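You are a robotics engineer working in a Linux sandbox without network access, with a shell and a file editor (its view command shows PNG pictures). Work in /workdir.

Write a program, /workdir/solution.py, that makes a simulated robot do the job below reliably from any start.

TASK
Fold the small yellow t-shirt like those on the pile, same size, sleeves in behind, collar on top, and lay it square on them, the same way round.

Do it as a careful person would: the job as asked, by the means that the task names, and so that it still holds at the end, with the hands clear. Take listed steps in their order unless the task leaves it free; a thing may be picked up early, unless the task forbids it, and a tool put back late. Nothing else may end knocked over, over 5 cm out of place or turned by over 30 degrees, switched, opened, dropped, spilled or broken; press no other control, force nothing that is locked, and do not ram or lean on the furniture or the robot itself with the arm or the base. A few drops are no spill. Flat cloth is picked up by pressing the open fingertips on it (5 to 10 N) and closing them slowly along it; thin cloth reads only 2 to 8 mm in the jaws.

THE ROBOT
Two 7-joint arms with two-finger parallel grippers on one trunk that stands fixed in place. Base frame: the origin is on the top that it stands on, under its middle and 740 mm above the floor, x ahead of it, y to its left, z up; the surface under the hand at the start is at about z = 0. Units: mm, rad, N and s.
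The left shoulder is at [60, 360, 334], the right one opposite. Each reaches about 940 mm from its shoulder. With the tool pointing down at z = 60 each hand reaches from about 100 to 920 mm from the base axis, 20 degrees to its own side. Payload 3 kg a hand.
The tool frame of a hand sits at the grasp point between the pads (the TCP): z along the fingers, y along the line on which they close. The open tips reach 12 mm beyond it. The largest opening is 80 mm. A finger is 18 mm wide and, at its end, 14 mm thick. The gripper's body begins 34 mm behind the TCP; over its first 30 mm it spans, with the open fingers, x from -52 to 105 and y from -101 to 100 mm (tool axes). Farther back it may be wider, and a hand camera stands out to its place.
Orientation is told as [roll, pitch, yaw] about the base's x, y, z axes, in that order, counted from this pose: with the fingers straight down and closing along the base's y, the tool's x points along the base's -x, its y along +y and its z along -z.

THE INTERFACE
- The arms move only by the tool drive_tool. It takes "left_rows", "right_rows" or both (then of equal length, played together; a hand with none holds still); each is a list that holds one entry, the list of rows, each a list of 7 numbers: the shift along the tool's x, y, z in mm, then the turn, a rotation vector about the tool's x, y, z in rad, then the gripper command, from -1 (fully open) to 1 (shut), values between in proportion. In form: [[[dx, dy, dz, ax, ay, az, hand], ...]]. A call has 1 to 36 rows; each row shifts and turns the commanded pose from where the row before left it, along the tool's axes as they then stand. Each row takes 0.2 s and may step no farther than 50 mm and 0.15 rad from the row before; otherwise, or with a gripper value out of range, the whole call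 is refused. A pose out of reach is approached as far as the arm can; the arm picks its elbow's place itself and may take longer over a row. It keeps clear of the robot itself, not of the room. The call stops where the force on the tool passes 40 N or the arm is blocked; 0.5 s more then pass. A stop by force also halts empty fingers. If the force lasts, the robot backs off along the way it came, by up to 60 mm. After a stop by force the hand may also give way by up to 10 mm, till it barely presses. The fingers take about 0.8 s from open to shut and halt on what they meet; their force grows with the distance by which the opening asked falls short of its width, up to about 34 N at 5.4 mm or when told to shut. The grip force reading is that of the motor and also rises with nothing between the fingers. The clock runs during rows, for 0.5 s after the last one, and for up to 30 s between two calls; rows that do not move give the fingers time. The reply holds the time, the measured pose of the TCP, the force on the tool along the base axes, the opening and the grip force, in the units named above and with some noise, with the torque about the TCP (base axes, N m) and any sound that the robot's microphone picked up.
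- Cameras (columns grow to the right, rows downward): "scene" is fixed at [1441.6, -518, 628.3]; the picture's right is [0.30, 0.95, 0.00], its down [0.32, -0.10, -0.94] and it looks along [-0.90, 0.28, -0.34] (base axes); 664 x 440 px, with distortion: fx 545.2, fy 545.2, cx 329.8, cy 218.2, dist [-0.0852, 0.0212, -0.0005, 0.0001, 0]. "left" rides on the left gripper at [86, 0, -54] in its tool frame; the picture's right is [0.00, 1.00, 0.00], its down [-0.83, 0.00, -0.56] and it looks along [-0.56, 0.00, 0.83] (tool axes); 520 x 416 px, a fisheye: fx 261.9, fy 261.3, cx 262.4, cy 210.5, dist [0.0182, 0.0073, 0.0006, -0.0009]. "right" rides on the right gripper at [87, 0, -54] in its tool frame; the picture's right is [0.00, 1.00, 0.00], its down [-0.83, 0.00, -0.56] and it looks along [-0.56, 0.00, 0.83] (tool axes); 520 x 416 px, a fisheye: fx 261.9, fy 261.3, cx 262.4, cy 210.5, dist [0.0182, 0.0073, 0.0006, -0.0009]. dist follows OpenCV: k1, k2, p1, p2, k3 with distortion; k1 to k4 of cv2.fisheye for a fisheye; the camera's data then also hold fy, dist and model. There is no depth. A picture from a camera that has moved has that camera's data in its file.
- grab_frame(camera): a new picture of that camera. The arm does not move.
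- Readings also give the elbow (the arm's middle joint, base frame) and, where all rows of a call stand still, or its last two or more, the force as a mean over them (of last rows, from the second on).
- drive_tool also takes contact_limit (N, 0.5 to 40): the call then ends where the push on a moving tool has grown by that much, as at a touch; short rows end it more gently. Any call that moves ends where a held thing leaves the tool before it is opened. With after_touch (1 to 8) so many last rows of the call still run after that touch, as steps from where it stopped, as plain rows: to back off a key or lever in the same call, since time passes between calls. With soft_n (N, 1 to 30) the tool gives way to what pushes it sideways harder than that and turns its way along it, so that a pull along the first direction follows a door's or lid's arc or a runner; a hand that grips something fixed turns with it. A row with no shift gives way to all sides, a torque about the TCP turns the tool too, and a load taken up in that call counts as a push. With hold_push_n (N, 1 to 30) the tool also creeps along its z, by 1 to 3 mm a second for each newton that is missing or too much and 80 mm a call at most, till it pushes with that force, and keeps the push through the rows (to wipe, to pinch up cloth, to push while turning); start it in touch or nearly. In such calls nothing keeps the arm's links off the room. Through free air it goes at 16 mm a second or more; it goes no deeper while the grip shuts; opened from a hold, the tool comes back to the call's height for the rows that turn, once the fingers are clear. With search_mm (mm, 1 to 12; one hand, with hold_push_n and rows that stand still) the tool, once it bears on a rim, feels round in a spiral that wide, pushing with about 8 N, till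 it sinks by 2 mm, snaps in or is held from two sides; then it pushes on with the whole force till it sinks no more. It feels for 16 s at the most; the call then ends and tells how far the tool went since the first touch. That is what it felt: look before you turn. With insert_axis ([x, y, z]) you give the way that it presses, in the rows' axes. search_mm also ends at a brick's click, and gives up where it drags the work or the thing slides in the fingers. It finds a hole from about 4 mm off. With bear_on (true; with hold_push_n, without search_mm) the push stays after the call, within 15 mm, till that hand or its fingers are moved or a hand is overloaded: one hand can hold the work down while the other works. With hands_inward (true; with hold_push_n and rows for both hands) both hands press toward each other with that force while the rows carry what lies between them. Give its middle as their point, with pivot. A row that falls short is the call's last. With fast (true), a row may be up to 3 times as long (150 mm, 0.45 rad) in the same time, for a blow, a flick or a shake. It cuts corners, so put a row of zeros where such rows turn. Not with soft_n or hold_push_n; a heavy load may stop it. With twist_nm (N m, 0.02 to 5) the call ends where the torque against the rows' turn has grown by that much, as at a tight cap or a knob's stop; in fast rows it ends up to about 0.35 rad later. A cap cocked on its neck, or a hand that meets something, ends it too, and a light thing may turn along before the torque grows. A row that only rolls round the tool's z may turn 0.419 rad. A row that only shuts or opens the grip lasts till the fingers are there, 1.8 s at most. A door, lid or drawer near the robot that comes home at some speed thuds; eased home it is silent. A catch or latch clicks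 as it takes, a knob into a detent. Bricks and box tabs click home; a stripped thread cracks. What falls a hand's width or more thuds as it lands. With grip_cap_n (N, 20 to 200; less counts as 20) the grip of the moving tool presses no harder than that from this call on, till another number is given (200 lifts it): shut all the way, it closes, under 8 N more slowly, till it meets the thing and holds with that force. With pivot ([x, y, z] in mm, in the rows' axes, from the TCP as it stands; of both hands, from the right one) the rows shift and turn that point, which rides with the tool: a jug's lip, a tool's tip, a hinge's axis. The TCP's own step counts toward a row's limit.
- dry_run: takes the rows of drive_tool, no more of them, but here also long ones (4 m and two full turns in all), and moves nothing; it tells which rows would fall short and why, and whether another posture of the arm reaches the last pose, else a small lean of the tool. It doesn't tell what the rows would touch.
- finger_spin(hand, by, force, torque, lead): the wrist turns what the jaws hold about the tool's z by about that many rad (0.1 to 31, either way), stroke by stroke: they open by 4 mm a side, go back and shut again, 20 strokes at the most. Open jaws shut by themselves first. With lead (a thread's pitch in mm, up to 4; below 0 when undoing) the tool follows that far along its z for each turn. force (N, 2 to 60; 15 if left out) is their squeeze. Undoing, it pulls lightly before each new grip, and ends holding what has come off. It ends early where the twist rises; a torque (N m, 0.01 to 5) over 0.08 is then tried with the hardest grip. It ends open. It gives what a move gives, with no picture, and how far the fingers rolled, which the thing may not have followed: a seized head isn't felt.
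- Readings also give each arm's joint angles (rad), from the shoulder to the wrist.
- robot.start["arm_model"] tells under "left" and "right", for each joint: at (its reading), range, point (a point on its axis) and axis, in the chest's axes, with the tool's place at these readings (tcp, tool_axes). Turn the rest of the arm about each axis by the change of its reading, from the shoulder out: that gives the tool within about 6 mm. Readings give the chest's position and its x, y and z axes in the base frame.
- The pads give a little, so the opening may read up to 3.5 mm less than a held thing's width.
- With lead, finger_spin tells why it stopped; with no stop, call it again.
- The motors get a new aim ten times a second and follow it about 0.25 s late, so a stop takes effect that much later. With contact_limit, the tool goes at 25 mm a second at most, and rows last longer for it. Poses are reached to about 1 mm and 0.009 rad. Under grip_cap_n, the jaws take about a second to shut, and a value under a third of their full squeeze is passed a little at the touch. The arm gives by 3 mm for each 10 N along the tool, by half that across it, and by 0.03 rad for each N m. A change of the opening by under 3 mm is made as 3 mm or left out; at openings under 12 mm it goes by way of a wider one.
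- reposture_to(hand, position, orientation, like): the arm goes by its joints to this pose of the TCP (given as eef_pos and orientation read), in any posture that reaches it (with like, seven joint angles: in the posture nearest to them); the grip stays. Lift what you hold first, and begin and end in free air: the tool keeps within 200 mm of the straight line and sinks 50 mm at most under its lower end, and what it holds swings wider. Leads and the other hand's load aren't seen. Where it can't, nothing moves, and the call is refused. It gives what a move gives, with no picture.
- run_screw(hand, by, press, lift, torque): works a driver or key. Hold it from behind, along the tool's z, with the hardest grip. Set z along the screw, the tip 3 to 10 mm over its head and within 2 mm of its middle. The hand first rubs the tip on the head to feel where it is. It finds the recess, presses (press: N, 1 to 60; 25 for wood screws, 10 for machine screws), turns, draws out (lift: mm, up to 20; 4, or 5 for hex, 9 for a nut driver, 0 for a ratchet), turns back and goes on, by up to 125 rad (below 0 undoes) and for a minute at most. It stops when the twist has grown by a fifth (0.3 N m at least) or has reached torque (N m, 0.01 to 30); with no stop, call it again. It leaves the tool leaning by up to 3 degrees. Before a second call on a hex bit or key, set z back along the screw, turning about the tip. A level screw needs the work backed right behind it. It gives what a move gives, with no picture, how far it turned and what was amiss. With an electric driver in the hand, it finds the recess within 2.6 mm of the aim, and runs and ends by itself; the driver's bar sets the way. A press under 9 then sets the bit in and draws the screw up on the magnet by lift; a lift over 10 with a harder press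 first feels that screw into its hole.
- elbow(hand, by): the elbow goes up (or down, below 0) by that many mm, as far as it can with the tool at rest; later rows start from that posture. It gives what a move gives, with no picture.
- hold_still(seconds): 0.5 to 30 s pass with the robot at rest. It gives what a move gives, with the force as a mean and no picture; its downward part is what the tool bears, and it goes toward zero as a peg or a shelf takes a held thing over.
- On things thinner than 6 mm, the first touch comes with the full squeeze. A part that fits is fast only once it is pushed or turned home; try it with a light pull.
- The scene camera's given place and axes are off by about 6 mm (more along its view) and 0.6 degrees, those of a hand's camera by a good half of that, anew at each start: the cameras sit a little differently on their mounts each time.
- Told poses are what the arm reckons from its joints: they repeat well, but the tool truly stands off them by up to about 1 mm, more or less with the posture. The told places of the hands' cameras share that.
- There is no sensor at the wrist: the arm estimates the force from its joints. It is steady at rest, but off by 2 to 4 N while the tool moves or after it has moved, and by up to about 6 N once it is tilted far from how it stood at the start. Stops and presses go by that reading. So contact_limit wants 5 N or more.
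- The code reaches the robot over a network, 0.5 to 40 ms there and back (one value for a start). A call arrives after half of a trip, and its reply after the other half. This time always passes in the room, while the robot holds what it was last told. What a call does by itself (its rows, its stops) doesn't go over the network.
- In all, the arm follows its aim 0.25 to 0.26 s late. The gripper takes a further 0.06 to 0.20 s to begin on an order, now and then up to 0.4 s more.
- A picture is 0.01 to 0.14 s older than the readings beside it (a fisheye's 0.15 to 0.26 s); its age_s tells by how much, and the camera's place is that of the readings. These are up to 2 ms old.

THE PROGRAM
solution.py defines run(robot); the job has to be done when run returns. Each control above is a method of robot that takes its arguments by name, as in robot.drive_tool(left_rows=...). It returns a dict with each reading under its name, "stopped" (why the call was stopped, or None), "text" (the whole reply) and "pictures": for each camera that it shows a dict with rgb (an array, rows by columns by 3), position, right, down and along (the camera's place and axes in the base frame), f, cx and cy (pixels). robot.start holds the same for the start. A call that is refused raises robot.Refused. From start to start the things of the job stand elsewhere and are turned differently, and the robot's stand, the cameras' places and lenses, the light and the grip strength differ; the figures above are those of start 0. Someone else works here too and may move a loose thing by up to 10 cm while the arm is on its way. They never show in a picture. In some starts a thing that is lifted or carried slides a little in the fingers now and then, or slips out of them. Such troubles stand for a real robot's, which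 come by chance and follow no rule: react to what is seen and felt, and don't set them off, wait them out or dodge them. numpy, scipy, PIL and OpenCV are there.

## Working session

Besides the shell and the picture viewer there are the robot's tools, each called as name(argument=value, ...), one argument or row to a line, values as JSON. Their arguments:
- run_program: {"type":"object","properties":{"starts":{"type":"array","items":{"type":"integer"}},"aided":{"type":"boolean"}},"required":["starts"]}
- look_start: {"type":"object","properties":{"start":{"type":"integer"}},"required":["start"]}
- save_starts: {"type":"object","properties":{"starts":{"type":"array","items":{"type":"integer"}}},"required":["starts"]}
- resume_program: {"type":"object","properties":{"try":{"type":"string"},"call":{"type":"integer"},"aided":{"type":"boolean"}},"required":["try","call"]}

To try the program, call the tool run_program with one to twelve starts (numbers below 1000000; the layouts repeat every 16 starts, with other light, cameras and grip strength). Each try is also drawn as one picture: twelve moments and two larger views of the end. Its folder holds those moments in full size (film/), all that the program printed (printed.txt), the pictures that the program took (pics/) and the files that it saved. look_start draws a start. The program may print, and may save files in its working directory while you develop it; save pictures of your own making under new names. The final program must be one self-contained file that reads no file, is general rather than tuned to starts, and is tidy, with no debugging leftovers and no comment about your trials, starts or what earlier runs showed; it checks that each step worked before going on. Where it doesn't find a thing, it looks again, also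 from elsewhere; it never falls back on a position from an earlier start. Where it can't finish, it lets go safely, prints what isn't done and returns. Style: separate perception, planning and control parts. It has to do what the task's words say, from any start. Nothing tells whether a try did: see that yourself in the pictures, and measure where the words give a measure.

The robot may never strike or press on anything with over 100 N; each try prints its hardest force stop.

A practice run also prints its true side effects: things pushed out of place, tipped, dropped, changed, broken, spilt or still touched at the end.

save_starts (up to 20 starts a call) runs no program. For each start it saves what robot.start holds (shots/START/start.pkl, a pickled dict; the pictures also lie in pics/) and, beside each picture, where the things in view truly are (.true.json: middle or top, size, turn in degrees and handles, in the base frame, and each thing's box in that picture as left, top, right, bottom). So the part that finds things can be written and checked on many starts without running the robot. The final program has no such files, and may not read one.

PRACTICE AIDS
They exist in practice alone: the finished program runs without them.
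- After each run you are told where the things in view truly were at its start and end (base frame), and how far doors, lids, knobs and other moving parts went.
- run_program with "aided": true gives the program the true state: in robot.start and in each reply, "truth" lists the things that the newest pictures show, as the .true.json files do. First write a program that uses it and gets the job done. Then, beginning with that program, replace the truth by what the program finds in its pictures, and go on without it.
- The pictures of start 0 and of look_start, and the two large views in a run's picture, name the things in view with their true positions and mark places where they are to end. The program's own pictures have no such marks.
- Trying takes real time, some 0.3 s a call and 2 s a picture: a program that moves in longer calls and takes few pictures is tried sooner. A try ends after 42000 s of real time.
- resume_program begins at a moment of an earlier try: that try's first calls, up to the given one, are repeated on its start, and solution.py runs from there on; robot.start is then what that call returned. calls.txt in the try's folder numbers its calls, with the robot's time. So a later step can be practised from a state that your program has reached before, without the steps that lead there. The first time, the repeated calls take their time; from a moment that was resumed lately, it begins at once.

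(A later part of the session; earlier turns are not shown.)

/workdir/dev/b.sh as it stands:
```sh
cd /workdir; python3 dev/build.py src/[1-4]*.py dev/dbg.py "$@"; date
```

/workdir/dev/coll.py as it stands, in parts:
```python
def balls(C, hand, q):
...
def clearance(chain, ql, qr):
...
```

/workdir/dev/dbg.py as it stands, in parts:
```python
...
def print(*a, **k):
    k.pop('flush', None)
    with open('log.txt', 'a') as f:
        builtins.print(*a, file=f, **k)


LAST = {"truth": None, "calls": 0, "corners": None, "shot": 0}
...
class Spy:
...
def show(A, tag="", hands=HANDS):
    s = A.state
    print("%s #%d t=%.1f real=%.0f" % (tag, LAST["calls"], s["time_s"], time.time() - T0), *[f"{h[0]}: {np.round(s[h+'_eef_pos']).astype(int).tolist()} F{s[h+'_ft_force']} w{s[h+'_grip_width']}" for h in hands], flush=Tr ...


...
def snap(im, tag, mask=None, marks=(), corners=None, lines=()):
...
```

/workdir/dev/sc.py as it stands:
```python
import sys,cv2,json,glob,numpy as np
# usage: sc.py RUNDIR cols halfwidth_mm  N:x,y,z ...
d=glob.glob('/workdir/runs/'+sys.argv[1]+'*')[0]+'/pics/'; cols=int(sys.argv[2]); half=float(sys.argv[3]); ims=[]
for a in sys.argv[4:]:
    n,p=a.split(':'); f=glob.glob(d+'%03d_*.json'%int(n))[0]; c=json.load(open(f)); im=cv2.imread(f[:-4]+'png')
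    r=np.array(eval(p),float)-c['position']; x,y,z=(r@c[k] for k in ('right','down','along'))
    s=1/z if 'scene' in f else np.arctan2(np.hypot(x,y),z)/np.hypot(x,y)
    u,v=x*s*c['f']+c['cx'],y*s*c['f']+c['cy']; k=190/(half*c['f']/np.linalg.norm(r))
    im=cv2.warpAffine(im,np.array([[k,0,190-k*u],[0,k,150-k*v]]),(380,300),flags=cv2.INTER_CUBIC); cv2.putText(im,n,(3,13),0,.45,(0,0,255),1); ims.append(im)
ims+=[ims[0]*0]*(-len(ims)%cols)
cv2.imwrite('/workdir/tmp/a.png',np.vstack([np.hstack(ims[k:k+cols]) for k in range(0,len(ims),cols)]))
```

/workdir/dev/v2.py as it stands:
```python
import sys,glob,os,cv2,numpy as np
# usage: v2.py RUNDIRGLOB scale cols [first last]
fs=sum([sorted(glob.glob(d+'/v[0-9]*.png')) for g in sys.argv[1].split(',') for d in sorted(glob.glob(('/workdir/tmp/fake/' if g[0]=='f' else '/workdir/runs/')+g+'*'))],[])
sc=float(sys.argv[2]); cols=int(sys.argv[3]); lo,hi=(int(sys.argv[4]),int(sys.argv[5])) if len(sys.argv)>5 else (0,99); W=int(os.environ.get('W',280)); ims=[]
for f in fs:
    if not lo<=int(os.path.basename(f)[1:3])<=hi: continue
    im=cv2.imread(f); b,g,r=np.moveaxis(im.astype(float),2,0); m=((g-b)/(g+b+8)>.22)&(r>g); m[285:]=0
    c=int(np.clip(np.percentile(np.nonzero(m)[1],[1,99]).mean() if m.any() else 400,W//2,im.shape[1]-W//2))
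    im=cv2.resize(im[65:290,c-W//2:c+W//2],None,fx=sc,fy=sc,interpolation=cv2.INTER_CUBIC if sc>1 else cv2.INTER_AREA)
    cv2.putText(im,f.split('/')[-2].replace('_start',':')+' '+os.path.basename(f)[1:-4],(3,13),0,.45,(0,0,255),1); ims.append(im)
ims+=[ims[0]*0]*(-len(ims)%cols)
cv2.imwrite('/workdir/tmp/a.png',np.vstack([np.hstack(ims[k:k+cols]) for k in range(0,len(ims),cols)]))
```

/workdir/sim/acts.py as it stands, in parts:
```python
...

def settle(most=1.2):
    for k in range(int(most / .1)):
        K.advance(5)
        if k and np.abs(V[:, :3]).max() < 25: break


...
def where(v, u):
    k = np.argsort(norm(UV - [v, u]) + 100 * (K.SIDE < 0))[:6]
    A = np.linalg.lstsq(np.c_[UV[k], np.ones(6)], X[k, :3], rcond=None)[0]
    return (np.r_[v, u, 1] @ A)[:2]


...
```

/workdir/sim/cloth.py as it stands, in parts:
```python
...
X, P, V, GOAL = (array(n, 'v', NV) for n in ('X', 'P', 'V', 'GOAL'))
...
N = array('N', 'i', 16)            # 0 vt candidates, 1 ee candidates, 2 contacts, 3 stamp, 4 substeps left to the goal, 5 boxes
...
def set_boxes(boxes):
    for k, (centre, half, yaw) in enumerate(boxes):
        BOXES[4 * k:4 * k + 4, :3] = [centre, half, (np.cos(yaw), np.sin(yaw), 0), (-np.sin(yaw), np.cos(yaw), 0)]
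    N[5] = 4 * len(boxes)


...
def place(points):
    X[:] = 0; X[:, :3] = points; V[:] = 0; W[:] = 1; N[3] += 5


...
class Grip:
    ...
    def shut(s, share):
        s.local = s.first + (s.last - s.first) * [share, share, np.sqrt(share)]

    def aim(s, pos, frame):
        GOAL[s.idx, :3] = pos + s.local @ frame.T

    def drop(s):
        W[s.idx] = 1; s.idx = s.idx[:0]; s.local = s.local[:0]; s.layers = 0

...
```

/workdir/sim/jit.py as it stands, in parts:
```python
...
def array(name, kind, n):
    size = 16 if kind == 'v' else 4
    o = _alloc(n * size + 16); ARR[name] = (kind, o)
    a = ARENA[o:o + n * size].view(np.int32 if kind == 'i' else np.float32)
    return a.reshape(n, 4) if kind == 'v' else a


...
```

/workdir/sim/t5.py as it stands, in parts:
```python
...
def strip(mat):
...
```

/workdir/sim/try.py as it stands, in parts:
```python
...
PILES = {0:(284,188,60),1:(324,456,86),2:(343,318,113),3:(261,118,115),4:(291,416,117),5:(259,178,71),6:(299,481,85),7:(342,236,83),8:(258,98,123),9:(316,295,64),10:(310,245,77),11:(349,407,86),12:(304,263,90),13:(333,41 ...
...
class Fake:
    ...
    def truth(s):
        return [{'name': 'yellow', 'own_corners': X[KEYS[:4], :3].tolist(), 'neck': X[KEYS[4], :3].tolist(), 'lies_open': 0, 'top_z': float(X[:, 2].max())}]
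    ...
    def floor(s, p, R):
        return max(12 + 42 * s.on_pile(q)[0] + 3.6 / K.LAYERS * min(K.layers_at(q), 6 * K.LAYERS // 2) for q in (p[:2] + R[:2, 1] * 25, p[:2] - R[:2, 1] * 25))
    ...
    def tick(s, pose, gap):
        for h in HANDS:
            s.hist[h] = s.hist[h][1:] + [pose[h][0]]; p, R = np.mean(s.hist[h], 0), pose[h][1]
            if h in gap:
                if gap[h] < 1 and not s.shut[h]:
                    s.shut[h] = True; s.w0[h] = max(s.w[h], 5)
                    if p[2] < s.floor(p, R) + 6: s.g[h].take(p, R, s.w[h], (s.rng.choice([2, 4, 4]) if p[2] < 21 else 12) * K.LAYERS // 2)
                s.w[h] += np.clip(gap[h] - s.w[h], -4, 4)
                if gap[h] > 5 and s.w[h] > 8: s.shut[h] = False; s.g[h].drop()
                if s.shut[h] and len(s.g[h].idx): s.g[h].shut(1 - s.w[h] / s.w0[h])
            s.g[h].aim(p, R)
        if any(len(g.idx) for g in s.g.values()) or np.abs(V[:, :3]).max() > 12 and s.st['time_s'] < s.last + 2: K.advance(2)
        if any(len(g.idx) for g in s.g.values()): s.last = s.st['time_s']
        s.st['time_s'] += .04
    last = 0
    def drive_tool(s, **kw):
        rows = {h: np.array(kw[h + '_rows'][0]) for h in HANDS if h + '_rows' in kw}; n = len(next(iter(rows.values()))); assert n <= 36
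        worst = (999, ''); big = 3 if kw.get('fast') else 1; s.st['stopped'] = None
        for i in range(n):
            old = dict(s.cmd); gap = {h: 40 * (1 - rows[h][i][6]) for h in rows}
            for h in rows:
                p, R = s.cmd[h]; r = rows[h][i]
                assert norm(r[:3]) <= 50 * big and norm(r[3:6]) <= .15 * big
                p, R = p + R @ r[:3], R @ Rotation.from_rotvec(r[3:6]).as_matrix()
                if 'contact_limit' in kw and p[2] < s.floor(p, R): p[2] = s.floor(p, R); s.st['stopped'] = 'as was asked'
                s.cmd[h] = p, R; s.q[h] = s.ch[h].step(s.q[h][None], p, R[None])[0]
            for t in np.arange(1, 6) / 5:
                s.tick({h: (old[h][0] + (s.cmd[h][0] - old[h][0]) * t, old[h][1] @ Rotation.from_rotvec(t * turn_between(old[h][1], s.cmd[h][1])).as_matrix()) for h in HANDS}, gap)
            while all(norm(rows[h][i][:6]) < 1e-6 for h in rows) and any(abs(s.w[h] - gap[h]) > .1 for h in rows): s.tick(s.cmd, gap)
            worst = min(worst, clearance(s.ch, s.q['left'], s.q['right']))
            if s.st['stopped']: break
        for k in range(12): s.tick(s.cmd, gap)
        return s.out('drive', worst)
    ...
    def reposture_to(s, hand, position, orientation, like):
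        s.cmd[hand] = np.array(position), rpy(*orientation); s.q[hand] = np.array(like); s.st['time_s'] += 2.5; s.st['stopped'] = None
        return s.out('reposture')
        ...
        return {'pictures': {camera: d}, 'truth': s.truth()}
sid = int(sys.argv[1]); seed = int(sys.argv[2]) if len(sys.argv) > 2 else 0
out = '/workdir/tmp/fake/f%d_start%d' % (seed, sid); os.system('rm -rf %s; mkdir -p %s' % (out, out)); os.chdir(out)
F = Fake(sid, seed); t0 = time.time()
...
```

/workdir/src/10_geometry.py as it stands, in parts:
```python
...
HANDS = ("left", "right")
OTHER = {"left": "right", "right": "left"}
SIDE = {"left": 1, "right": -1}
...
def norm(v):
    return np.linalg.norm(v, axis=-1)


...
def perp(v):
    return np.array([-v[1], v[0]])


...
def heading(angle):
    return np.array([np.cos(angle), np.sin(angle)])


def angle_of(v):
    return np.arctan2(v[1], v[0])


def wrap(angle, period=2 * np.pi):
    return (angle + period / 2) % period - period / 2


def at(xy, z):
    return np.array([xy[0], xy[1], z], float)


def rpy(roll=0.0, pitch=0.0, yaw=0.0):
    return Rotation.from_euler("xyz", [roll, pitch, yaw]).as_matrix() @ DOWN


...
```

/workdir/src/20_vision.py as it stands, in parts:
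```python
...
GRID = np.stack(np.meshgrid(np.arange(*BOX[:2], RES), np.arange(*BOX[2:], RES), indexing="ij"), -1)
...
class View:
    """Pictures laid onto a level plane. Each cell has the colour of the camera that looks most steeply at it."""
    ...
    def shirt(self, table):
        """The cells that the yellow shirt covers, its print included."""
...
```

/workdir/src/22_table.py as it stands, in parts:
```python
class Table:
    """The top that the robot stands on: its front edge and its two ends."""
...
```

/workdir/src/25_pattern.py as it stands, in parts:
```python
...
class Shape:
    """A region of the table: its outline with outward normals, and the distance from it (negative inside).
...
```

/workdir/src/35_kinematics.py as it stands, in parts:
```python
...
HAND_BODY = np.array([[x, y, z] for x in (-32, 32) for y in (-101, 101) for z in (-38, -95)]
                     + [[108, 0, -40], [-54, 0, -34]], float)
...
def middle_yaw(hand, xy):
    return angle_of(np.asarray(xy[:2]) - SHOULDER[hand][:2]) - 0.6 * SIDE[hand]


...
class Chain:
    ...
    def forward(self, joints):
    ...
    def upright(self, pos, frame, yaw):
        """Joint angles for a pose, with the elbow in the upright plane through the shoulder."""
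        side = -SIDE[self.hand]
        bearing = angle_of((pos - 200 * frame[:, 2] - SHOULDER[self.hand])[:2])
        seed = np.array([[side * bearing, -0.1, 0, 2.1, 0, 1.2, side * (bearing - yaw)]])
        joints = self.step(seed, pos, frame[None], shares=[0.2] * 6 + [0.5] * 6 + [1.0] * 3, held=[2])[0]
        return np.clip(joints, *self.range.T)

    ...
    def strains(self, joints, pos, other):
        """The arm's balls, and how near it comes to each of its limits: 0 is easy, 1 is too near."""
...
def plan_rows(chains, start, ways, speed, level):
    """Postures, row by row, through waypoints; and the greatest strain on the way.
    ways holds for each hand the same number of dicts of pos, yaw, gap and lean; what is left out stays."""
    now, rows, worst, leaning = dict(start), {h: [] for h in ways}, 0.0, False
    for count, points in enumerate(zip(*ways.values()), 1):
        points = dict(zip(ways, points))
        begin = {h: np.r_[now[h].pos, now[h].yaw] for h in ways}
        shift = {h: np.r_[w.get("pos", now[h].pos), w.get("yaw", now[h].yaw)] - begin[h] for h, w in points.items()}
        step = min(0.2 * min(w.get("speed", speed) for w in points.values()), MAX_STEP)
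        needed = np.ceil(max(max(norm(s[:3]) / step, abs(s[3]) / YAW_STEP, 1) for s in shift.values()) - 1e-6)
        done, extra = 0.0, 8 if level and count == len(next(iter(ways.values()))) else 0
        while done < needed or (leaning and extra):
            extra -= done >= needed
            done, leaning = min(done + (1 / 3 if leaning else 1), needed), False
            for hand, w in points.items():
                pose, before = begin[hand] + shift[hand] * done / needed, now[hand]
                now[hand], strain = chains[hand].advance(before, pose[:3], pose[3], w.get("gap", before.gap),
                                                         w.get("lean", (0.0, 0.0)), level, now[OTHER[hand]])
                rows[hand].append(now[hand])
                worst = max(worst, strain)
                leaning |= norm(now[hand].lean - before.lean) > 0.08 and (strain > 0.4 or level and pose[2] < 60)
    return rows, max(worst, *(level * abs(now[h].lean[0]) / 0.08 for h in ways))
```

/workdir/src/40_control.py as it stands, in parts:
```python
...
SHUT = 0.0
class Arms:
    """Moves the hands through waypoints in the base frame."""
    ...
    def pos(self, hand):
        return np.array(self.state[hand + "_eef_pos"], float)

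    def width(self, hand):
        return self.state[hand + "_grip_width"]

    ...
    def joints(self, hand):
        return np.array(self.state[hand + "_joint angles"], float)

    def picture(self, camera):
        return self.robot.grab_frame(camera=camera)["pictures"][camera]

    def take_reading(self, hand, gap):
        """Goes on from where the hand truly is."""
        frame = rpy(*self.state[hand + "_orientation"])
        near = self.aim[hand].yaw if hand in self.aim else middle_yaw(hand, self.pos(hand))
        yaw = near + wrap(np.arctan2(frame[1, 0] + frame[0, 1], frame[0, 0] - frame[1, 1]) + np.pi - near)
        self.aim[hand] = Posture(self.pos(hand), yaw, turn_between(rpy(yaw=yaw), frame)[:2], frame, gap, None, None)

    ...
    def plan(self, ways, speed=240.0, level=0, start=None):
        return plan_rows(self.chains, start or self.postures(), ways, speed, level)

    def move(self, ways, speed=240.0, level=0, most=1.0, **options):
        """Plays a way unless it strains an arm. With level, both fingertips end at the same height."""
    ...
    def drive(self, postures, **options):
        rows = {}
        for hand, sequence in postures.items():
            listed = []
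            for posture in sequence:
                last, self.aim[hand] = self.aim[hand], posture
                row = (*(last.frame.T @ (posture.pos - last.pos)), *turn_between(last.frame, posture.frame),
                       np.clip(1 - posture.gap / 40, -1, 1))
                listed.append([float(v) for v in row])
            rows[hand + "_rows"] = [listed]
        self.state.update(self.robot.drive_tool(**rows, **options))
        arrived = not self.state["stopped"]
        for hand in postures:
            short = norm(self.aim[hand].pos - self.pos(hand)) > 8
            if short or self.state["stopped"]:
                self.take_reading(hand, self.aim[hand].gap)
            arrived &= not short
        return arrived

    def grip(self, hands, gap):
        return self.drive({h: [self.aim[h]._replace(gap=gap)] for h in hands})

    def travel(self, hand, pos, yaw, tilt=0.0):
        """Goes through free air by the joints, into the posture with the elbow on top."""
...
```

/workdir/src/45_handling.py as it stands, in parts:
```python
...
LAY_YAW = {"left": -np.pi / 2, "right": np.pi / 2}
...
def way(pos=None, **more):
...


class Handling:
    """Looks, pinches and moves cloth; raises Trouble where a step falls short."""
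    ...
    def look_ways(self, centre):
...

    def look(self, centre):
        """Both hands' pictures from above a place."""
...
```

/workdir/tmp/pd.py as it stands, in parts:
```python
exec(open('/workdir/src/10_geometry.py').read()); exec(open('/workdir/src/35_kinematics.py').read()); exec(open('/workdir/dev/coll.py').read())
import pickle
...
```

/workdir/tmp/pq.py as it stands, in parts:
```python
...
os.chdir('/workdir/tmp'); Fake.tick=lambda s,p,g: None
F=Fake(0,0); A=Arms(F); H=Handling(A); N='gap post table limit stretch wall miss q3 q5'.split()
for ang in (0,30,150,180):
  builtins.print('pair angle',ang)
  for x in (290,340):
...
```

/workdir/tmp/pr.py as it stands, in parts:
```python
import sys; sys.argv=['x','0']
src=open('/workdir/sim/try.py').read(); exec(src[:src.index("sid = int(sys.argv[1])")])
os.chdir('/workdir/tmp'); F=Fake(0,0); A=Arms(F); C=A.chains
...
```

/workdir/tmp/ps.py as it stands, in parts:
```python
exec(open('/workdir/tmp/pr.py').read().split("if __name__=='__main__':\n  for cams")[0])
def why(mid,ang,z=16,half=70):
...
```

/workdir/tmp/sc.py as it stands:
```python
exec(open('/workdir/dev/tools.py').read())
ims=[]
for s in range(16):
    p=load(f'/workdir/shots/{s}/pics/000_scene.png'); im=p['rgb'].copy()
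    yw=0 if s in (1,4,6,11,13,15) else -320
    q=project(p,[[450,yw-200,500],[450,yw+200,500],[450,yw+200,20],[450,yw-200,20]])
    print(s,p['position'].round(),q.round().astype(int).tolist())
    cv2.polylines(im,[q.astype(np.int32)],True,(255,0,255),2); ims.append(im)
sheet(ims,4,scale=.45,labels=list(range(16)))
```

```bash
cd /workdir; python3 - <<'E'
import re
p='src/35_kinematics.py'; s=open(p).read()
s=s.replace("return rows, max(worst, *(level * abs(now[h].lean[0]) / 0.08 for h in ways))","return rows, max(worst, *(level * abs(now[h].lean[0] - w.get(\"lean\", (0.0, 0.0))[0]) / 0.08 for h, w in points.items()))")
open(p,'w').write(s)
p='src/40_control.py'; s=open(p).read()
s=s.replace("""            short = norm(self.aim[hand].pos - self.pos(hand)) > 8
            if short or self.state["stopped"]:
                self.take_reading(hand, self.aim[hand].gap)
            arrived &= not short
""","""            off = norm(self.aim[hand].pos - self.pos(hand))
            if off > 2.5 or options or self.state["stopped"]:
                self.take_reading(hand, self.aim[hand].gap)
            arrived &= off < 8
""")
open(p,'w').write(s)
E
cat > dev/e15.py <<'E'


def see(H, table, centre, tag, height=4.0):
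    view = View(H.look(centre), height); m = view.shirt(table); S = Shape(m, table.front)
    LAST["snap"] = lambda marks=(): snap(view.rgb, tag, None, marks, truth())
    return view, S


def box(S, u):
    (_, _), (a, b), ang = cv2.minAreaRect(S.edge.astype(np.float32))
    ang = angle_of(u) + wrap(np.radians(ang) - angle_of(u), np.pi / 2); u = heading(ang); v = perp(u)
    U, V = np.percentile(S.edge @ u, [7, 93]), np.percentile(S.edge @ v, [12, 88])
    print("   box", np.ptp(U).round(), np.ptp(V).round(), "full", np.ptp(S.edge @ u).round(), np.ptp(S.edge @ v).round(), "angle", np.degrees(ang).round(1), "centre", (U.mean() * u + V.mean() * v).round())
    return u, v, U, V


def pair(path, span, speed=None, gap=None):
    """path: (xy, z, angle, tilt)"""
    more = dict(speed=speed) if speed else {}
    if gap: more["gap"] = gap
    return {h: [way(at(p + SIDE[h] * span / 2 * heading(a), z), yaw=a - np.pi * (h == "left"), lean=(SIDE[h] * t, -0.25), **more) for p, z, a, t in path] for h in HANDS}


def press(H, force, gap, shift=np.zeros(2), still=3, steps=7):
    A = H.arms
    rows = {h: [A.aim[h]] * still + [A.aim[h]._replace(gap=gap * (1 - k), pos=A.aim[h].pos + at(shift * k, 0)) for k in np.r_[np.arange(1, steps + 1) / steps, 1, 1, 1]] for h in HANDS}
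    A.drive(rows, hold_push_n=force); show(A, "pressed"); print("     ", [l for l in A.state["text"].split("\n") if not l.startswith(("left_", "right_", "chest", "time_s"))])
    for _ in range(2):
        if max(A.width(h) for h in HANDS) > 9:
            A.grip(HANDS, SHUT); show(A, "again")


def go(H, ways, **o):
    print("   strain %.2f" % H.arms.plan(ways, level=o.get("level", 0))[1])
    H.move(ways, most=1.15, **o)


def leave(H, centre, back=np.zeros(2)):
    A = H.arms; aim = A.aim
    go(H, {h: [way(gap=40, lean=aim[h].lean), way(aim[h].pos + at(back, 35), speed=110, lean=aim[h].lean), way(aim[h].pos + at(back, 130), lean=(0, -.25))] for h in HANDS})


def run(robot):
    A = Arms(Spy(robot)); H = Handling(A)
    table = Table(FRONT, -786, 700); pile = PILES[SID]; Y = np.array([0, 1.])
    for h in HANDS:
        A.aim[h] = A.aim[h]._replace(yaw=LAY_YAW[h] + wrap(A.aim[h].yaw - LAY_YAW[h]))
    if "D" in STAGES:
        view, S = see(H, table, (340, -330), "preD"); u, v, U, V = box(S, Y); a = angle_of(u) + np.pi / 2
        g = u * (U[1] - 12) + v * V.mean(); span = np.ptp(V) - 36; LAST["snap"]([g + v * span / 2, g - v * span / 2])
        go(H, pair([(g, 200, a, 0), (g, 36, a, 0)], span, gap=44), level=1)
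        press(H, 8, 44)
        to = np.array([335, -10.])
        go(H, pair([(g + u * 30, 40, a, 0), (to, 40, a - .1, 0)], span, 130)); show(A, "dragged"); A.picture("scene")
        leave(H, None)
    if "C" in STAGES:
        view, S = see(H, table, (340, -220), "preC"); u, v, U, V = box(S, Y); a = angle_of(u) + np.pi / 2
        L = np.ptp(U); g = u * (U[0] + 22) + v * V.mean(); span = np.ptp(V) - 36; LAST["snap"]([g + v * span / 2, g - v * span / 2])
        go(H, pair([(g + u * 40, 200, a, 0), (g, 40, a, 0)], span, gap=44), level=1)
        press(H, 8, 44)
        go(H, pair([(g + u * s, z, a, 0) for s, z in ((10, 70), (50, 170), (80, 235))], span, 140)); show(A, "top"); A.picture("scene")
        view = View([A.picture(h) for h in HANDS], 6); snap(view.rgb, "top", None, corners=truth())
        m = view.shirt(table); P = GRID[m & (abs(GRID @ v - V.mean()) < 60)] @ u; end = np.percentile(P, 99.5); print("   hem end was", U[1].round(), "now", end.round(), "hands", (g @ u + 80).round())
        top = g @ u + 80; land = end - 18 + LAND
        go(H, pair([(v * V.mean() + u * (top + (land - top) * s), z, a, 0) for s, z in ((.35, 185), (.7, 115), (.92, 62), (1, 38))], span, 130)); show(A, "folded"); A.picture("scene")
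        leave(H, None)
    if "G" in STAGES:
        view, S = see(H, table, (340, -180), "preG", 14); A.picture("scene"); u, v, U, V = box(S, Y); a = angle_of(u) + np.pi / 2
        g = u * (U[1] - INWARD) + v * V.mean(); span = np.ptp(V) - 40; LAST["snap"]([g + v * span / 2, g - v * span / 2])
        go(H, pair([(g, 200, a, 0), (g, 48, a, TILT)], span, gap=60), level=1)
        press(H, FORCE, 60, -u * SHIFT); A.picture("scene"); g = (A.pos("left") + A.pos("right"))[:2] / 2
        go(H, pair([(g - u * s, z, a, 0) for s, z in ((10, 70), (60, 170), (120, 260), (130, 320))], span, 140)); show(A, "hung"); A.picture("scene"); A.picture("left"); A.picture("right")
        turn = np.radians(pile[2]); f = heading(turn - np.pi / 2); c = np.array(pile[:2], float)
        go(H, pair([(np.array([330, -20.]), 330, np.pi / 2, 0)], span)); A.picture("scene")
        go(H, pair([(c - f * 60, 330, turn, 0), (c - f * 100, 275, turn, 0)], span, 150)); A.picture("scene")
        go(H, pair([(c + f * s, z, turn, t) for s, z, t in ((-100, 245, 0), (-20, 180, .1), (50, 115, .2), (90, 78, .3))], span, 110)); show(A, "put"); A.picture("scene")
        leave(H, None, f * 10)
        view, S = see(H, table, (340, c[1] - 60), "end", 55); A.picture("scene"); LAST["snap"](); box(S, f); print("pile", pile)


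SID, FRONT, STAGES = 12, 516, "DCG"
LAND, INWARD, TILT, FORCE, SHIFT = 0, 16, 0.12, 12, 10
E
bash dev/b.sh dev/e15.py
python3 - <<'E'
p='/workdir/sim/try.py'; s=open(p).read()
s=s.replace("""        worst = (999, ''); big =""","""        if 'hold_push_n' in kw:
            for h in rows:
                p, R = s.cmd[h]; p = p + R[:, 2] * min((p[2] - s.floor(p, R)) / -R[2, 2], 80); s.cmd[h] = p, R; s.hist[h] = [p] * 5
            s.st['time_s'] += 1.5
        worst = (999, ''); big =""")
open(p,'w').write(s)
E
cat > tmp/pre2.py <<'E'
import t5, acts
t5.strip((18,.55,.7)); X[:,0]+=296-(X[:,0].min()+X[:,0].max())/2; X[:,1]+=-128-X[:,1].max(); K.place(X[:,:3].copy())
K.set_boxes([((F.edge - 1000, 0, -20), (1000, 3000, 20), 0), ((F.pile[0], F.pile[1], 0), (114, 94, 42), np.radians(F.pile[2] - 90))])
for h in HANDS:
    F.reposture_to(h,[340,-330+130*SIDE[h],430],[0,0,LAY_YAW[h]],F.ch[h].upright(np.array([340,-330+130*SIDE[h],430.]),rpy(0,0,LAY_YAW[h]),LAY_YAW[h])); F.start.update(F.st)
E
cd sim; time LAYERS=1 python3 try.py 12 0 "exec(open('/workdir/tmp/pre2.py').read())" 2>&1 | tail -20; cat ../tmp/fake/f0_start12/log.txt
```

```text
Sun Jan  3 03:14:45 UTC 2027
/workdir/sim/cloth.py:518: RuntimeWarning: invalid value encountered in sqrt
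  s.local = s.first + (s.last - s.first) * [share, share, np.sqrt(share)]
call 1 reposture [ 340 -200  430] [ 521. -205.  339.] ['clear -64 Llink7-Rfore']
Traceback (most recent call last):
  File "/workdir/sim/try.py", line 114, in <module>
    run(F); say('calls', F.n, 'time %.0f real %.0f' % (F.st['time_s'], time.time() - t0))
    ~~~^^^
  File "<string>", line 881, in run
  File "<string>", line 828, in see
  File "<string>", line 176, in __init__
AttributeError: 'NoneType' object has no attribute 'astype'
   box 397.0 178.0 full 409.0 185.0 angle 90.3 centre [ 298. -333.]
   truth [[243, -128, 6], [380, -148, 8], [332, -476, 10], [348, -421, 6]] neck [293, -528, 2] open 0 top 25.495616912841797
   strain 0.53
pressed #4 t=13.9 real=2 l: [229, -147, 19] F[0.6, 0.3, -0.4] w8.0 r: [361, -146, 23] F[-0.2, 0.6, -0.6] w8.0
      ['']
   strain 0.16
dragged #5 t=15.7 real=2 l: [264, -3, 40] F[0.9, 0.1, 0.2] w8.0 r: [405, -17, 40] F[-0.6, 0.1, -0.5] w8.0
   strain 0.17
   ~ elbow left t 21.799999999999773 [1.0, -0.2, -0.0, 2.1, -0.0, 1.0, -0.5]
real	0m2.883s
user	0m2.663s
sys	0m0.281s
```

```bash
cd /workdir; python3 - <<'E'
p='/workdir/sim/try.py'; s=open(p).read()
s=s.replace("if gap[h] < 1 and not s.shut[h]:","if (gap[h] < 1 or gap[h] < s.w[h] - 3 and p[2] < s.floor(p, R) + 6) and not s.shut[h]:")
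s=s.replace("if gap[h] > 5 and s.w[h] > 8: s.shut[h] = False; s.g[h].drop()","if gap[h] > s.w[h] + 1 and s.w[h] > 6: s.shut[h] = False; s.g[h].drop()")
s=s.replace("s.g[h].shut(1 - s.w[h] / s.w0[h])","s.g[h].shut(np.clip(1 - s.w[h] / s.w0[h], 0, 1))")
s=s.replace("(s.rng.choice([2, 4, 4]) if p[2] < 21 else 12)","(s.rng.choice([2, 4, 4]) if s.w[h] < 52 else 12)")
open(p,'w').write(s)
E
cd sim; time LAYERS=1 python3 try.py 12 0 "exec(open('/workdir/tmp/pre2.py').read())" 2>&1 | tail -20; cat ../tmp/fake/f0_start12/log.txt; cd ..; python3 dev/v2.py f0_start12 0.8 5
```

```text
call 1 reposture [ 340 -200  430] [ 521. -205.  339.] ['clear -64 Llink7-Rfore']
call 14 drive [ 234. -355.   40.] [ 440. -351.   40.] ['clear 7 Llink7-Rfore']
Traceback (most recent call last):
  File "/workdir/sim/try.py", line 114, in <module>
    run(F); say('calls', F.n, 'time %.0f real %.0f' % (F.st['time_s'], time.time() - t0))
    ~~~^^^
  File "<string>", line 885, in run
  File "<string>", line 859, in go
  File "<string>", line 613, in move
  File "<string>", line 548, in move
Trouble: the arms cannot follow the way safely
   box 397.0 178.0 full 409.0 185.0 angle 90.3 centre [ 298. -333.]
   truth [[243, -128, 6], [380, -148, 8], [332, -476, 10], [348, -421, 6]] neck [293, -528, 2] open 0 top 25.495616912841797
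   strain 0.53
pressed #4 t=13.9 real=2 l: [229, -147, 19] F[2.0, 0.3, -0.4] w8.0 r: [361, -146, 23] F[-1.6, 0.6, -0.6] w4.0
      ['']
   strain 0.16
dragged #5 t=15.7 real=2 l: [264, -3, 40] F[2.6, -0.0, 0.2] w8.0 r: [405, -17, 40] F[-2.3, 0.3, -0.5] w4.0
   strain 0.17
   ~ elbow left t 21.799999999999773 [1.0, -0.2, -0.0, 2.1, -0.0, 1.0, -0.5]
   box 378.0 243.0 full 396.0 262.0 angle 91.1 centre [ 334. -186.]
   truth [[290, -5, 22], [440, 12, 2], [360, -265, 10], [333, -164, 6]] neck [296, -380, 2] open 0 top 31.446577072143555
   strain 1.09
pressed #13 t=32.9 real=3 l: [220, -355, 12] F[-0.6, -0.0, -0.1] w0.0 r: [423, -351, 12] F[-0.2, 0.2, 0.8] w0.0
      ['']
   strain 1.16
real	0m3.279s
user	0m3.280s
sys	0m0.179s
```

View /workdir/tmp/a.png

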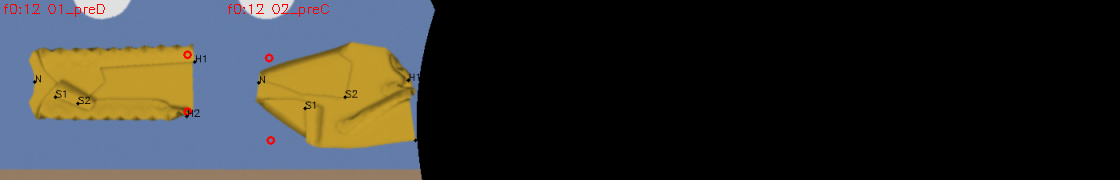

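```bash
cd /workdir; sed -i 's/t5.strip((18,.55,.7))/t5.strip((10,.4,.9))/' tmp/pre2.py; sed -i 's/(s.rng.choice(\[2, 4, 4\]) if s.w\[h\] < 52 else 12)/(s.rng.choice(s.plies) if s.w[h] < 52 else 12)/; s/^    last = 0/    last = 0; plies = [2, 4, 4]/' sim/try.py; echo "F.plies=[4]" >> tmp/pre2.py
cd sim; time LAYERS=1 python3 try.py 12 0 "exec(open('/workdir/tmp/pre2.py').read())" 2>&1 | tail -20; cat ../tmp/fake/f0_start12/log.txt; cd ..; python3 dev/v2.py f0_start12 0.8 5
```

```text
call 1 reposture [ 340 -200  430] [ 521. -205.  339.] ['clear -64 Llink7-Rfore']
Traceback (most recent call last):
  File "/workdir/sim/try.py", line 114, in <module>
    run(F); say('calls', F.n, 'time %.0f real %.0f' % (F.st['time_s'], time.time() - t0))
    ~~~^^^
  File "<string>", line 883, in run
  File "<string>", line 859, in go
  File "<string>", line 613, in move
  File "<string>", line 548, in move
Trouble: the arms cannot follow the way safely
   box 390.0 189.0 full 402.0 203.0 angle 88.3 centre [ 297. -329.]
   truth [[266, -159, 6], [398, -163, 2], [356, -464, 12], [335, -389, 6]] neck [299, -522, 2] open 0 top 28.22974967956543
   strain 0.52
pressed #4 t=13.9 real=2 l: [229, -144, 19] F[2.8, 0.5, 0.3] w8.0 r: [374, -148, 23] F[-3.3, -0.1, 0.5] w8.0
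      ['']
   strain 0.10
dragged #5 t=15.7 real=2 l: [259, 0, 40] F[3.3, -0.4, 0.2] w8.0 r: [411, -20, 40] F[-3.7, 0.8, 0.0] w8.0
   strain 0.13
   ~ elbow left t 21.799999999999773 [1.0, -0.2, -0.0, 2.2, -0.0, 1.0, -0.5]
   box 382.0 214.0 full 391.0 234.0 angle 84.8 centre [ 316. -188.]
   truth [[253, 26, 2], [359, -30, 43], [357, -293, 10], [299, -174, 6]] neck [325, -384, 2] open 0 top 42.86003112792969
   strain 1.38
real	0m3.277s
user	0m3.252s
sys	0m0.178s
```

View /workdir/tmp/a.png

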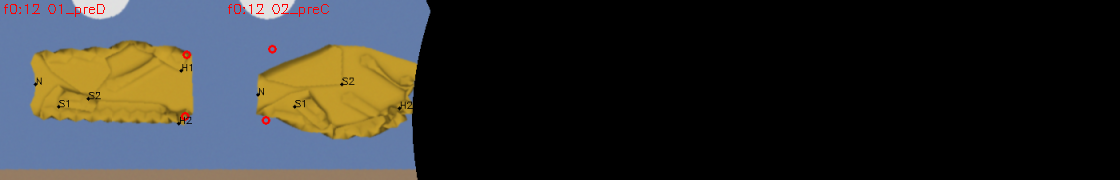

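```bash
cd /workdir; sed -i 's/span = np.ptp(V) - 36;/span = min(np.ptp(V) - 36, 146);/; s/span = np.ptp(V) - 40;/span = min(np.ptp(V) - 40, 146);/; s/to = np.array(\[335, -10.\])/to = np.array([335, 35.])/' dev/e15.py; bash dev/b.sh dev/e15.py; cat > tmp/pre3.py <<'E'
exec(open('/workdir/tmp/pre2.py').read())
script=[(-546,-128,296,92.7),(-370,48,325,87),(-290,-70,325,87)]
def box(S,u):
    if not script: return
    a,b,x,ang=script.pop(0); u=heading(np.radians(ang)); v=perp(u); c=np.array([x,(a+b)/2]); return u,v,c@u+np.array([-1,1])*(b-a)/2,c@v+np.array([-87,87])
E
cd sim; time LAYERS=1 python3 try.py 12 0 "exec(open('/workdir/tmp/pre3.py').read())" 2>&1 | tail -20; cat ../tmp/fake/f0_start12/log.txt | grep -v truth
```

```text
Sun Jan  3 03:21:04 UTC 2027
call 1 reposture [ 340 -200  430] [ 521. -205.  339.] ['clear -64 Llink7-Rfore']
Traceback (most recent call last):
  File "/workdir/sim/try.py", line 114, in <module>
    run(F); say('calls', F.n, 'time %.0f real %.0f' % (F.st['time_s'], time.time() - t0))
    ~~~^^^
  File "<string>", line 883, in run
  File "<string>", line 859, in go
  File "<string>", line 613, in move
  File "<string>", line 548, in move
Trouble: the arms cannot follow the way safely
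   strain 0.54
pressed #4 t=14.1 real=2 l: [221, -143, 19] F[1.9, 0.6, 0.2] w8.0 r: [345, -137, 16] F[-2.4, -0.3, 0.7] w4.0
      ['']
   strain 0.41
dragged #5 t=16.5 real=2 l: [266, 39, 40] F[3.0, -0.1, 0.2] w8.0 r: [404, 31, 40] F[-3.5, 0.5, 0.0] w4.0
   strain 0.13
   ~ elbow left t 22.799999999999752 [1.0, -0.2, -0.0, 2.1, -0.0, 1.1, -0.6]
   strain 1.19
real	0m3.665s
user	0m3.544s
sys	0m0.183s
```

```bash
cd /workdir; cat > tmp/pt.py <<'E'
import sys; sys.argv=['x','0']
src=open('/workdir/sim/try.py').read(); exec(src[:src.index("sid = int(sys.argv[1])")])
os.chdir('/workdir/tmp'); Fake.tick=lambda s,p,g: None
F=Fake(0,0); A=Arms(F); H=Handling(A); N='gap post table limit stretch wall miss q3 q5'.split()
def report(ways,level=1):
    rows,s=A.plan(ways,level=level)
    S=np.array([[A.chains[h].strains(r.joints[None],r.pos,o)[1][0] for r,o in zip(rows[h],rows[OTHER[h]])] for h in HANDS]); j,i,k=np.unravel_index(S.argmax(),S.shape)
    c=min(clearance(A.chains,a.joints,b.joints) for a,b in zip(*rows.values()))
    return '%s%s@%d/%d %.1f c%d'%('lr'[j],N[k][:4],i,len(S[0]),s,c[0]),rows
if __name__=='__main__':
 for ang in (180,165,150):
  builtins.print('pair angle',ang)
  for x in (290,330,370):
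    out=[]
    for y in (-380,-340,-300,-250,-130,-40):
        g=np.array([x,y]); a=np.radians(ang)
        for h in HANDS: A.travel(h,H.look_ways((340,-200))[h][0]['pos'],LAY_YAW[h],.1)
        out.append('%4d '%y+report(pair([(g+[0,30],200,a,0),(g,40,a,0),(g,22,a,0)],138))[0])
    builtins.print(x,' |'.join(out))
E
python3 tmp/pt.py | grep -v ^call
```

```text
pair angle 180
290 -380 lpost@33/35 1.6 c-8 |-340 lpost@32/33 1.9 c-8 |-300 lpost@29/30 1.6 c3 |-250 lpost@23/25 0.7 c31 |-130 rwall@0/22 0.6 c30 | -40 lgap@21/22 0.8 c21
330 -380 lgap@23/33 1.2 c-3 |-340 lpost@31/32 1.1 c6 |-300 lpost@28/29 0.9 c13 |-250 rwall@0/23 0.6 c40 |-130 rwall@0/22 0.6 c36 | -40 lgap@18/22 0.6 c27
370 -380 lpost@19/29 1.0 c5 |-340 rwall@0/24 0.6 c24 |-300 rwall@0/22 0.6 c45 |-250 rwall@0/21 0.6 c62 |-130 rwall@0/22 0.6 c46 | -40 rtabl@18/23 1.0 c33
pair angle 165
290 -380 lpost@23/31 1.6 c-13 |-340 lpost@29/30 1.5 c6 |-300 lpost@28/29 0.9 c24 |-250 rtabl@17/23 1.1 c25 |-130 rwall@0/21 0.6 c30 | -40 lgap@18/20 0.7 c21
330 -380 lpost@27/29 1.1 c-1 |-340 lpost@21/23 0.8 c32 |-300 rwall@0/21 0.6 c33 |-250 rwall@0/19 0.6 c50 |-130 rwall@0/21 0.6 c44 | -40 lgap@18/20 0.6 c35
370 -380 lpost@18/20 0.8 c27 |-340 rwall@0/19 0.6 c52 |-300 rwall@0/19 0.6 c59 |-250 rwall@0/19 0.6 c55 |-130 rwall@0/21 0.5 c58 | -40 lgap@18/21 0.6 c35
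pair angle 150
290 -380 lpost@21/26 1.5 c4 |-340 rtabl@21/26 1.3 c28 |-300 lpost@22/23 0.8 c24 |-250 rwall@0/20 0.7 c33 |-130 rwall@0/16 0.6 c55 | -40 rwall@0/17 0.6 c38
330 -380 lpost@16/17 0.7 c26 |-340 rwall@0/17 0.6 c53 |-300 rwall@0/17 0.6 c53 |-250 rwall@0/16 0.6 c62 |-130 rwall@0/18 0.6 c44 | -40 lgap@15/18 0.6 c38
370 -380 rwall@0/16 0.6 c39 |-340 rwall@0/17 0.6 c62 |-300 rwall@0/17 0.6 c64 |-250 rwall@0/17 0.6 c63 |-130 rwall@0/18 0.5 c47 | -40 lgap@16/19 0.6 c37
```

```bash
cd /workdir; python3 - <<'E'
p='dev/e15.py'; s=open(p).read()
s=s.replace("to = np.array([335, 35.])","to = np.array([372, 65.])").replace("(to, 40, a - .1, 0)","(to, 40, a - .3, 0)")
s=s.replace("0)], span, gap=44)","0)], span + 10, gap=44)").replace("TILT)], span, gap=60)","TILT)], span + 12, gap=60)")
s=s.replace("most=1.15","most=1.2")
open(p,'w').write(s)
p='tmp/pre3.py'; s=open(p).read()
s=s.replace("(-370,48,325,87),(-290,-70,325,87)","(-335,76,335,80),(-250,-35,340,80)")
open(p,'w').write(s)
E
bash dev/b.sh dev/e15.py; cd sim; time LAYERS=1 python3 try.py 12 0 "exec(open('/workdir/tmp/pre3.py').read())" 2>&1 | tail -20; cat ../tmp/fake/f0_start12/log.txt | grep -v truth
```

```text
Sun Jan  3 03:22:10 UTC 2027
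call 1 reposture [ 340 -200  430] [ 521. -205.  339.] ['clear -64 Llink7-Rfore']
call 36 drive [204. 330. 275.] [204. 196. 275.] ['clear 8 Lown']
Traceback (most recent call last):
  File "/workdir/sim/try.py", line 114, in <module>
    run(F); say('calls', F.n, 'time %.0f real %.0f' % (F.st['time_s'], time.time() - t0))
    ~~~^^^
  File "<string>", line 900, in run
  File "<string>", line 859, in go
  File "<string>", line 613, in move
  File "<string>", line 548, in move
Trouble: the arms cannot follow the way safely
   strain 0.53
pressed #4 t=14.1 real=2 l: [216, -144, 19] F[1.5, 0.6, 0.2] w8.0 r: [350, -137, 16] F[-2.1, -0.3, 0.7] w4.0
      ['']
   strain 0.40
dragged #5 t=16.7 real=2 l: [305, 82, 40] F[1.4, -0.4, 0.2] w8.0 r: [439, 48, 40] F[-1.8, 0.8, 0.0] w4.0
   strain 0.19
   strain 1.12
pressed #12 t=30.2 real=3 l: [232, -299, 12] F[0.3, 0.3, 0.0] w0.0 r: [361, -321, 12] F[-1.1, -0.2, -0.3] w0.0
      ['']
   strain 0.93
top #13 t=33.2 real=3 l: [249, -219, 235] F[0.4, 0.1, -0.6] w0.0 r: [385, -243, 235] F[-0.0, -0.1, -0.2] w0.0
   hem end was 136.0 now 144.0 hands -173.0
   strain 0.19
folded #17 t=36.9 real=3 l: [301, 75, 38] F[0.8, -0.5, -0.8] w0.0 r: [437, 51, 38] F[-0.1, -0.4, 0.5] w0.0
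   strain 0.49
   ~ elbow left t 43.37999999999935 [1.0, -0.2, -0.0, 2.1, -0.2, 1.2, -0.5]
   strain 0.44
pressed #26 t=52.2 real=4 l: [287, -54, 16] F[0.3, -0.6, -0.5] w4.0 r: [405, -76, 16] F[-0.6, 0.8, 0.4] w4.0
      ['']
   strain 0.25
hung #28 t=55.3 real=4 l: [258, -181, 320] F[2.3, 0.0, 0.6] w4.0 r: [390, -205, 320] F[-1.9, 0.7, -0.0] w4.0
   strain 0.29
   strain 0.47
   strain 1.28
real	0m5.860s
user	0m5.856s
sys	0m0.187s
```

```bash
cd /workdir; cat > tmp/pu.py <<'E'
exec(open('/workdir/tmp/pr.py').read().split("def options")[0])
def opts(h,p,ang,z,top):
    res=[]
    for cam in (1,-1):
        yaw=ang-np.pi*((h=='left')==(cam>0)); mid=middle_yaw(h,p); yaw=mid+wrap(yaw-mid)
        for lean in (-.5,-.25,0,.25,.5,.75):
          for t in (-.3,0,.2,.35,.5,.65):
            R=rpy(yaw=yaw)@Rotation.from_rotvec([SIDE[h]*t*cam,-lean*cam,0]).as_matrix(); pos=at(p,z)
            cs=pos+HAND_BODY@R.T
            if (cs[:,2]-np.where((cs[:,:2]-p)@heading(ang-np.pi/2)>-10,top,0)).min()<3: continue
            q=C[h].upright(pos,R,yaw); x,f,pts,ax=C[h].forward(q[None])
            if norm(x[0]-pos)>4 or Rotation.from_matrix(f[0].T@R).magnitude()>.03 or np.minimum(q-C[h].range[:,0],C[h].range[:,1]-q).min()<.04 or q[3]<.45 or pts[0,3,0]<-150: continue
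            b,r,n=balls(C[h],h,q); m=np.array([k in ('wrist','link7','hand','cam','finger') for k in n]); o=np.array([k in ('base','shoulder') for k in n])
            own=min((norm(b[m][:,None]-b[o][None])-r[m][:,None]-r[o][None]).min(),(norm(b[:,:2]-[-15,0])-r-np.where(b[:,2]<150,45,20)).min())
            res.append((cam,lean,t,b,r,own))
    return res
def best(mid,ang,z,top=62,cams=None,half=68):
    d=heading(ang); Lo=opts('left',mid+d*half,ang,z,top); Ro=opts('right',mid-d*half,ang,z,top); top=(-99,'L%d R%d'%(len(Lo),len(Ro)))
    for l in Lo:
        for r in Ro:
            if cams and (l[0],r[0])!=cams: continue
            c=min((norm(l[3][:,None]-r[3][None])-l[4][:,None]-r[4][None]).min(),l[5],r[5]); c=min(c,50)-4*(abs(l[1])+abs(r[1])+abs(l[2])+abs(r[2]))
            if c>top[0]: top=(c,'%s%.2f t%.2f %s%.2f t%.2f'%('oi'[l[0]<0],l[1],l[2],'oi'[r[0]<0],r[1],r[2]))
    return '%3d %-26s'%top
for k,(x,y,a) in sorted(PILES.items(),key=lambda i:i[1][1]):
    a=np.radians(a); f=heading(a-np.pi/2); c=np.array([x,y])
    builtins.print('%2d'%k,(x,y,round(np.degrees(a))),'end',best(c-f*88,a,72,cams=(1,1)),'|',best(c-f*88,a,95,cams=(1,1)),'| far',best(c+f*110,a,260,cams=(1,1)))
E
python3 tmp/pu.py
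```

```text
 8 (258, 98, 123) end  46 o0.00 t0.35 o0.25 t-0.30   |  49 o0.25 t0.00 o0.00 t0.00    | far  49 o0.00 t0.00 o0.25 t0.00   
 3 (261, 118, 115) end  10 o-0.50 t0.20 o0.25 t-0.30  |  40 o-0.25 t0.50 o0.25 t-0.30  | far  49 o0.00 t0.00 o0.25 t0.00   
 5 (259, 178, 71) end -99 L0 R23                     | -99 L0 R40                     | far  49 o0.00 t0.00 o0.25 t0.00   
 0 (284, 188, 60) end -99 L0 R25                     |  45 o0.25 t0.50 o0.50 t0.00    | far  48 o0.00 t0.00 o0.25 t0.20   
14 (313, 217, 83) end -99 L0 R21                     | -99 L0 R36                     | far  48 o0.00 t0.00 o0.50 t0.00   
 7 (342, 236, 83) end -99 L0 R20                     |  46 o0.25 t0.50 o0.25 t0.00    | far  48 o0.00 t0.00 o0.50 t0.00   
10 (310, 245, 77) end -99 L0 R23                     | -99 L1 R39                     | far  48 o0.00 t0.00 o0.50 t0.00   
12 (304, 263, 90) end -99 L0 R20                     | -99 L0 R34                     | far  48 o0.25 t0.00 o0.25 t0.00   
 9 (316, 295, 64) end -99 L1 R25                     |  21 o0.50 t0.35 o0.00 t0.50    | far  47 o0.00 t0.00 o0.50 t0.20   
 2 (343, 318, 113) end -99 L0 R18                     | -99 L0 R35                     | far  47 o0.50 t0.00 o0.00 t0.00   
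11 (349, 407, 86) end -99 L3 R19                     |  42 o0.50 t0.00 o0.00 t0.50    | far  47 o0.25 t0.00 o0.25 t0.20   
 4 (291, 416, 117) end -99 L0 R16                     | -99 L0 R31                     | far  47 o0.00 t0.00 o0.75 t0.00   
13 (333, 419, 66) end -15 o-0.25 t0.00 o0.25 t0.00   |  22 o0.50 t-0.30 o-0.25 t0.50  | far  47 o0.00 t0.00 o0.75 t0.00   
 1 (324, 456, 86) end -15 o-0.25 t0.00 o0.00 t0.35   |  17 o0.50 t0.35 o0.00 t0.50    | far  47 o0.00 t0.00 o0.50 t0.20   
 6 (299, 481, 85) end -32 o0.25 t0.20 o0.00 t0.35    | -15 o-0.25 t0.50 o0.25 t0.50   | far  47 o0.00 t0.00 o0.75 t0.00   
15 (238, 542, 98) end -75 o-0.25 t0.00 o0.25 t0.20   | -66 o0.00 t0.50 o0.25 t0.35    | far  47 o0.00 t0.00 o0.75 t0.00   
```

```bash
cd /workdir; python3 dev/sc.py 017 2 300 160:60,360,200 137:60,-360,200 ; python3 - <<'E'
import cv2,numpy as np,glob
fs=sorted(glob.glob('/workdir/runs/016_start15/film/*'))
print(fs[:3])
a=cv2.imread('/workdir/tmp/a.png'); b=cv2.imread('/workdir/shots/15/pics/000_scene.png'); c=cv2.imread('/workdir/shots/4/pics/000_scene.png')
top=np.hstack([b,c]); a=cv2.copyMakeBorder(a,0,0,0,top.shape[1]-a.shape[1],cv2.BORDER_CONSTANT)
cv2.imwrite('/workdir/tmp/a.png',np.vstack([top,a]))
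E
```

```text
['/workdir/runs/016_start15/film/00_0s.png', '/workdir/runs/016_start15/film/01_13s.png', '/workdir/runs/016_start15/film/02_24s.png']
```

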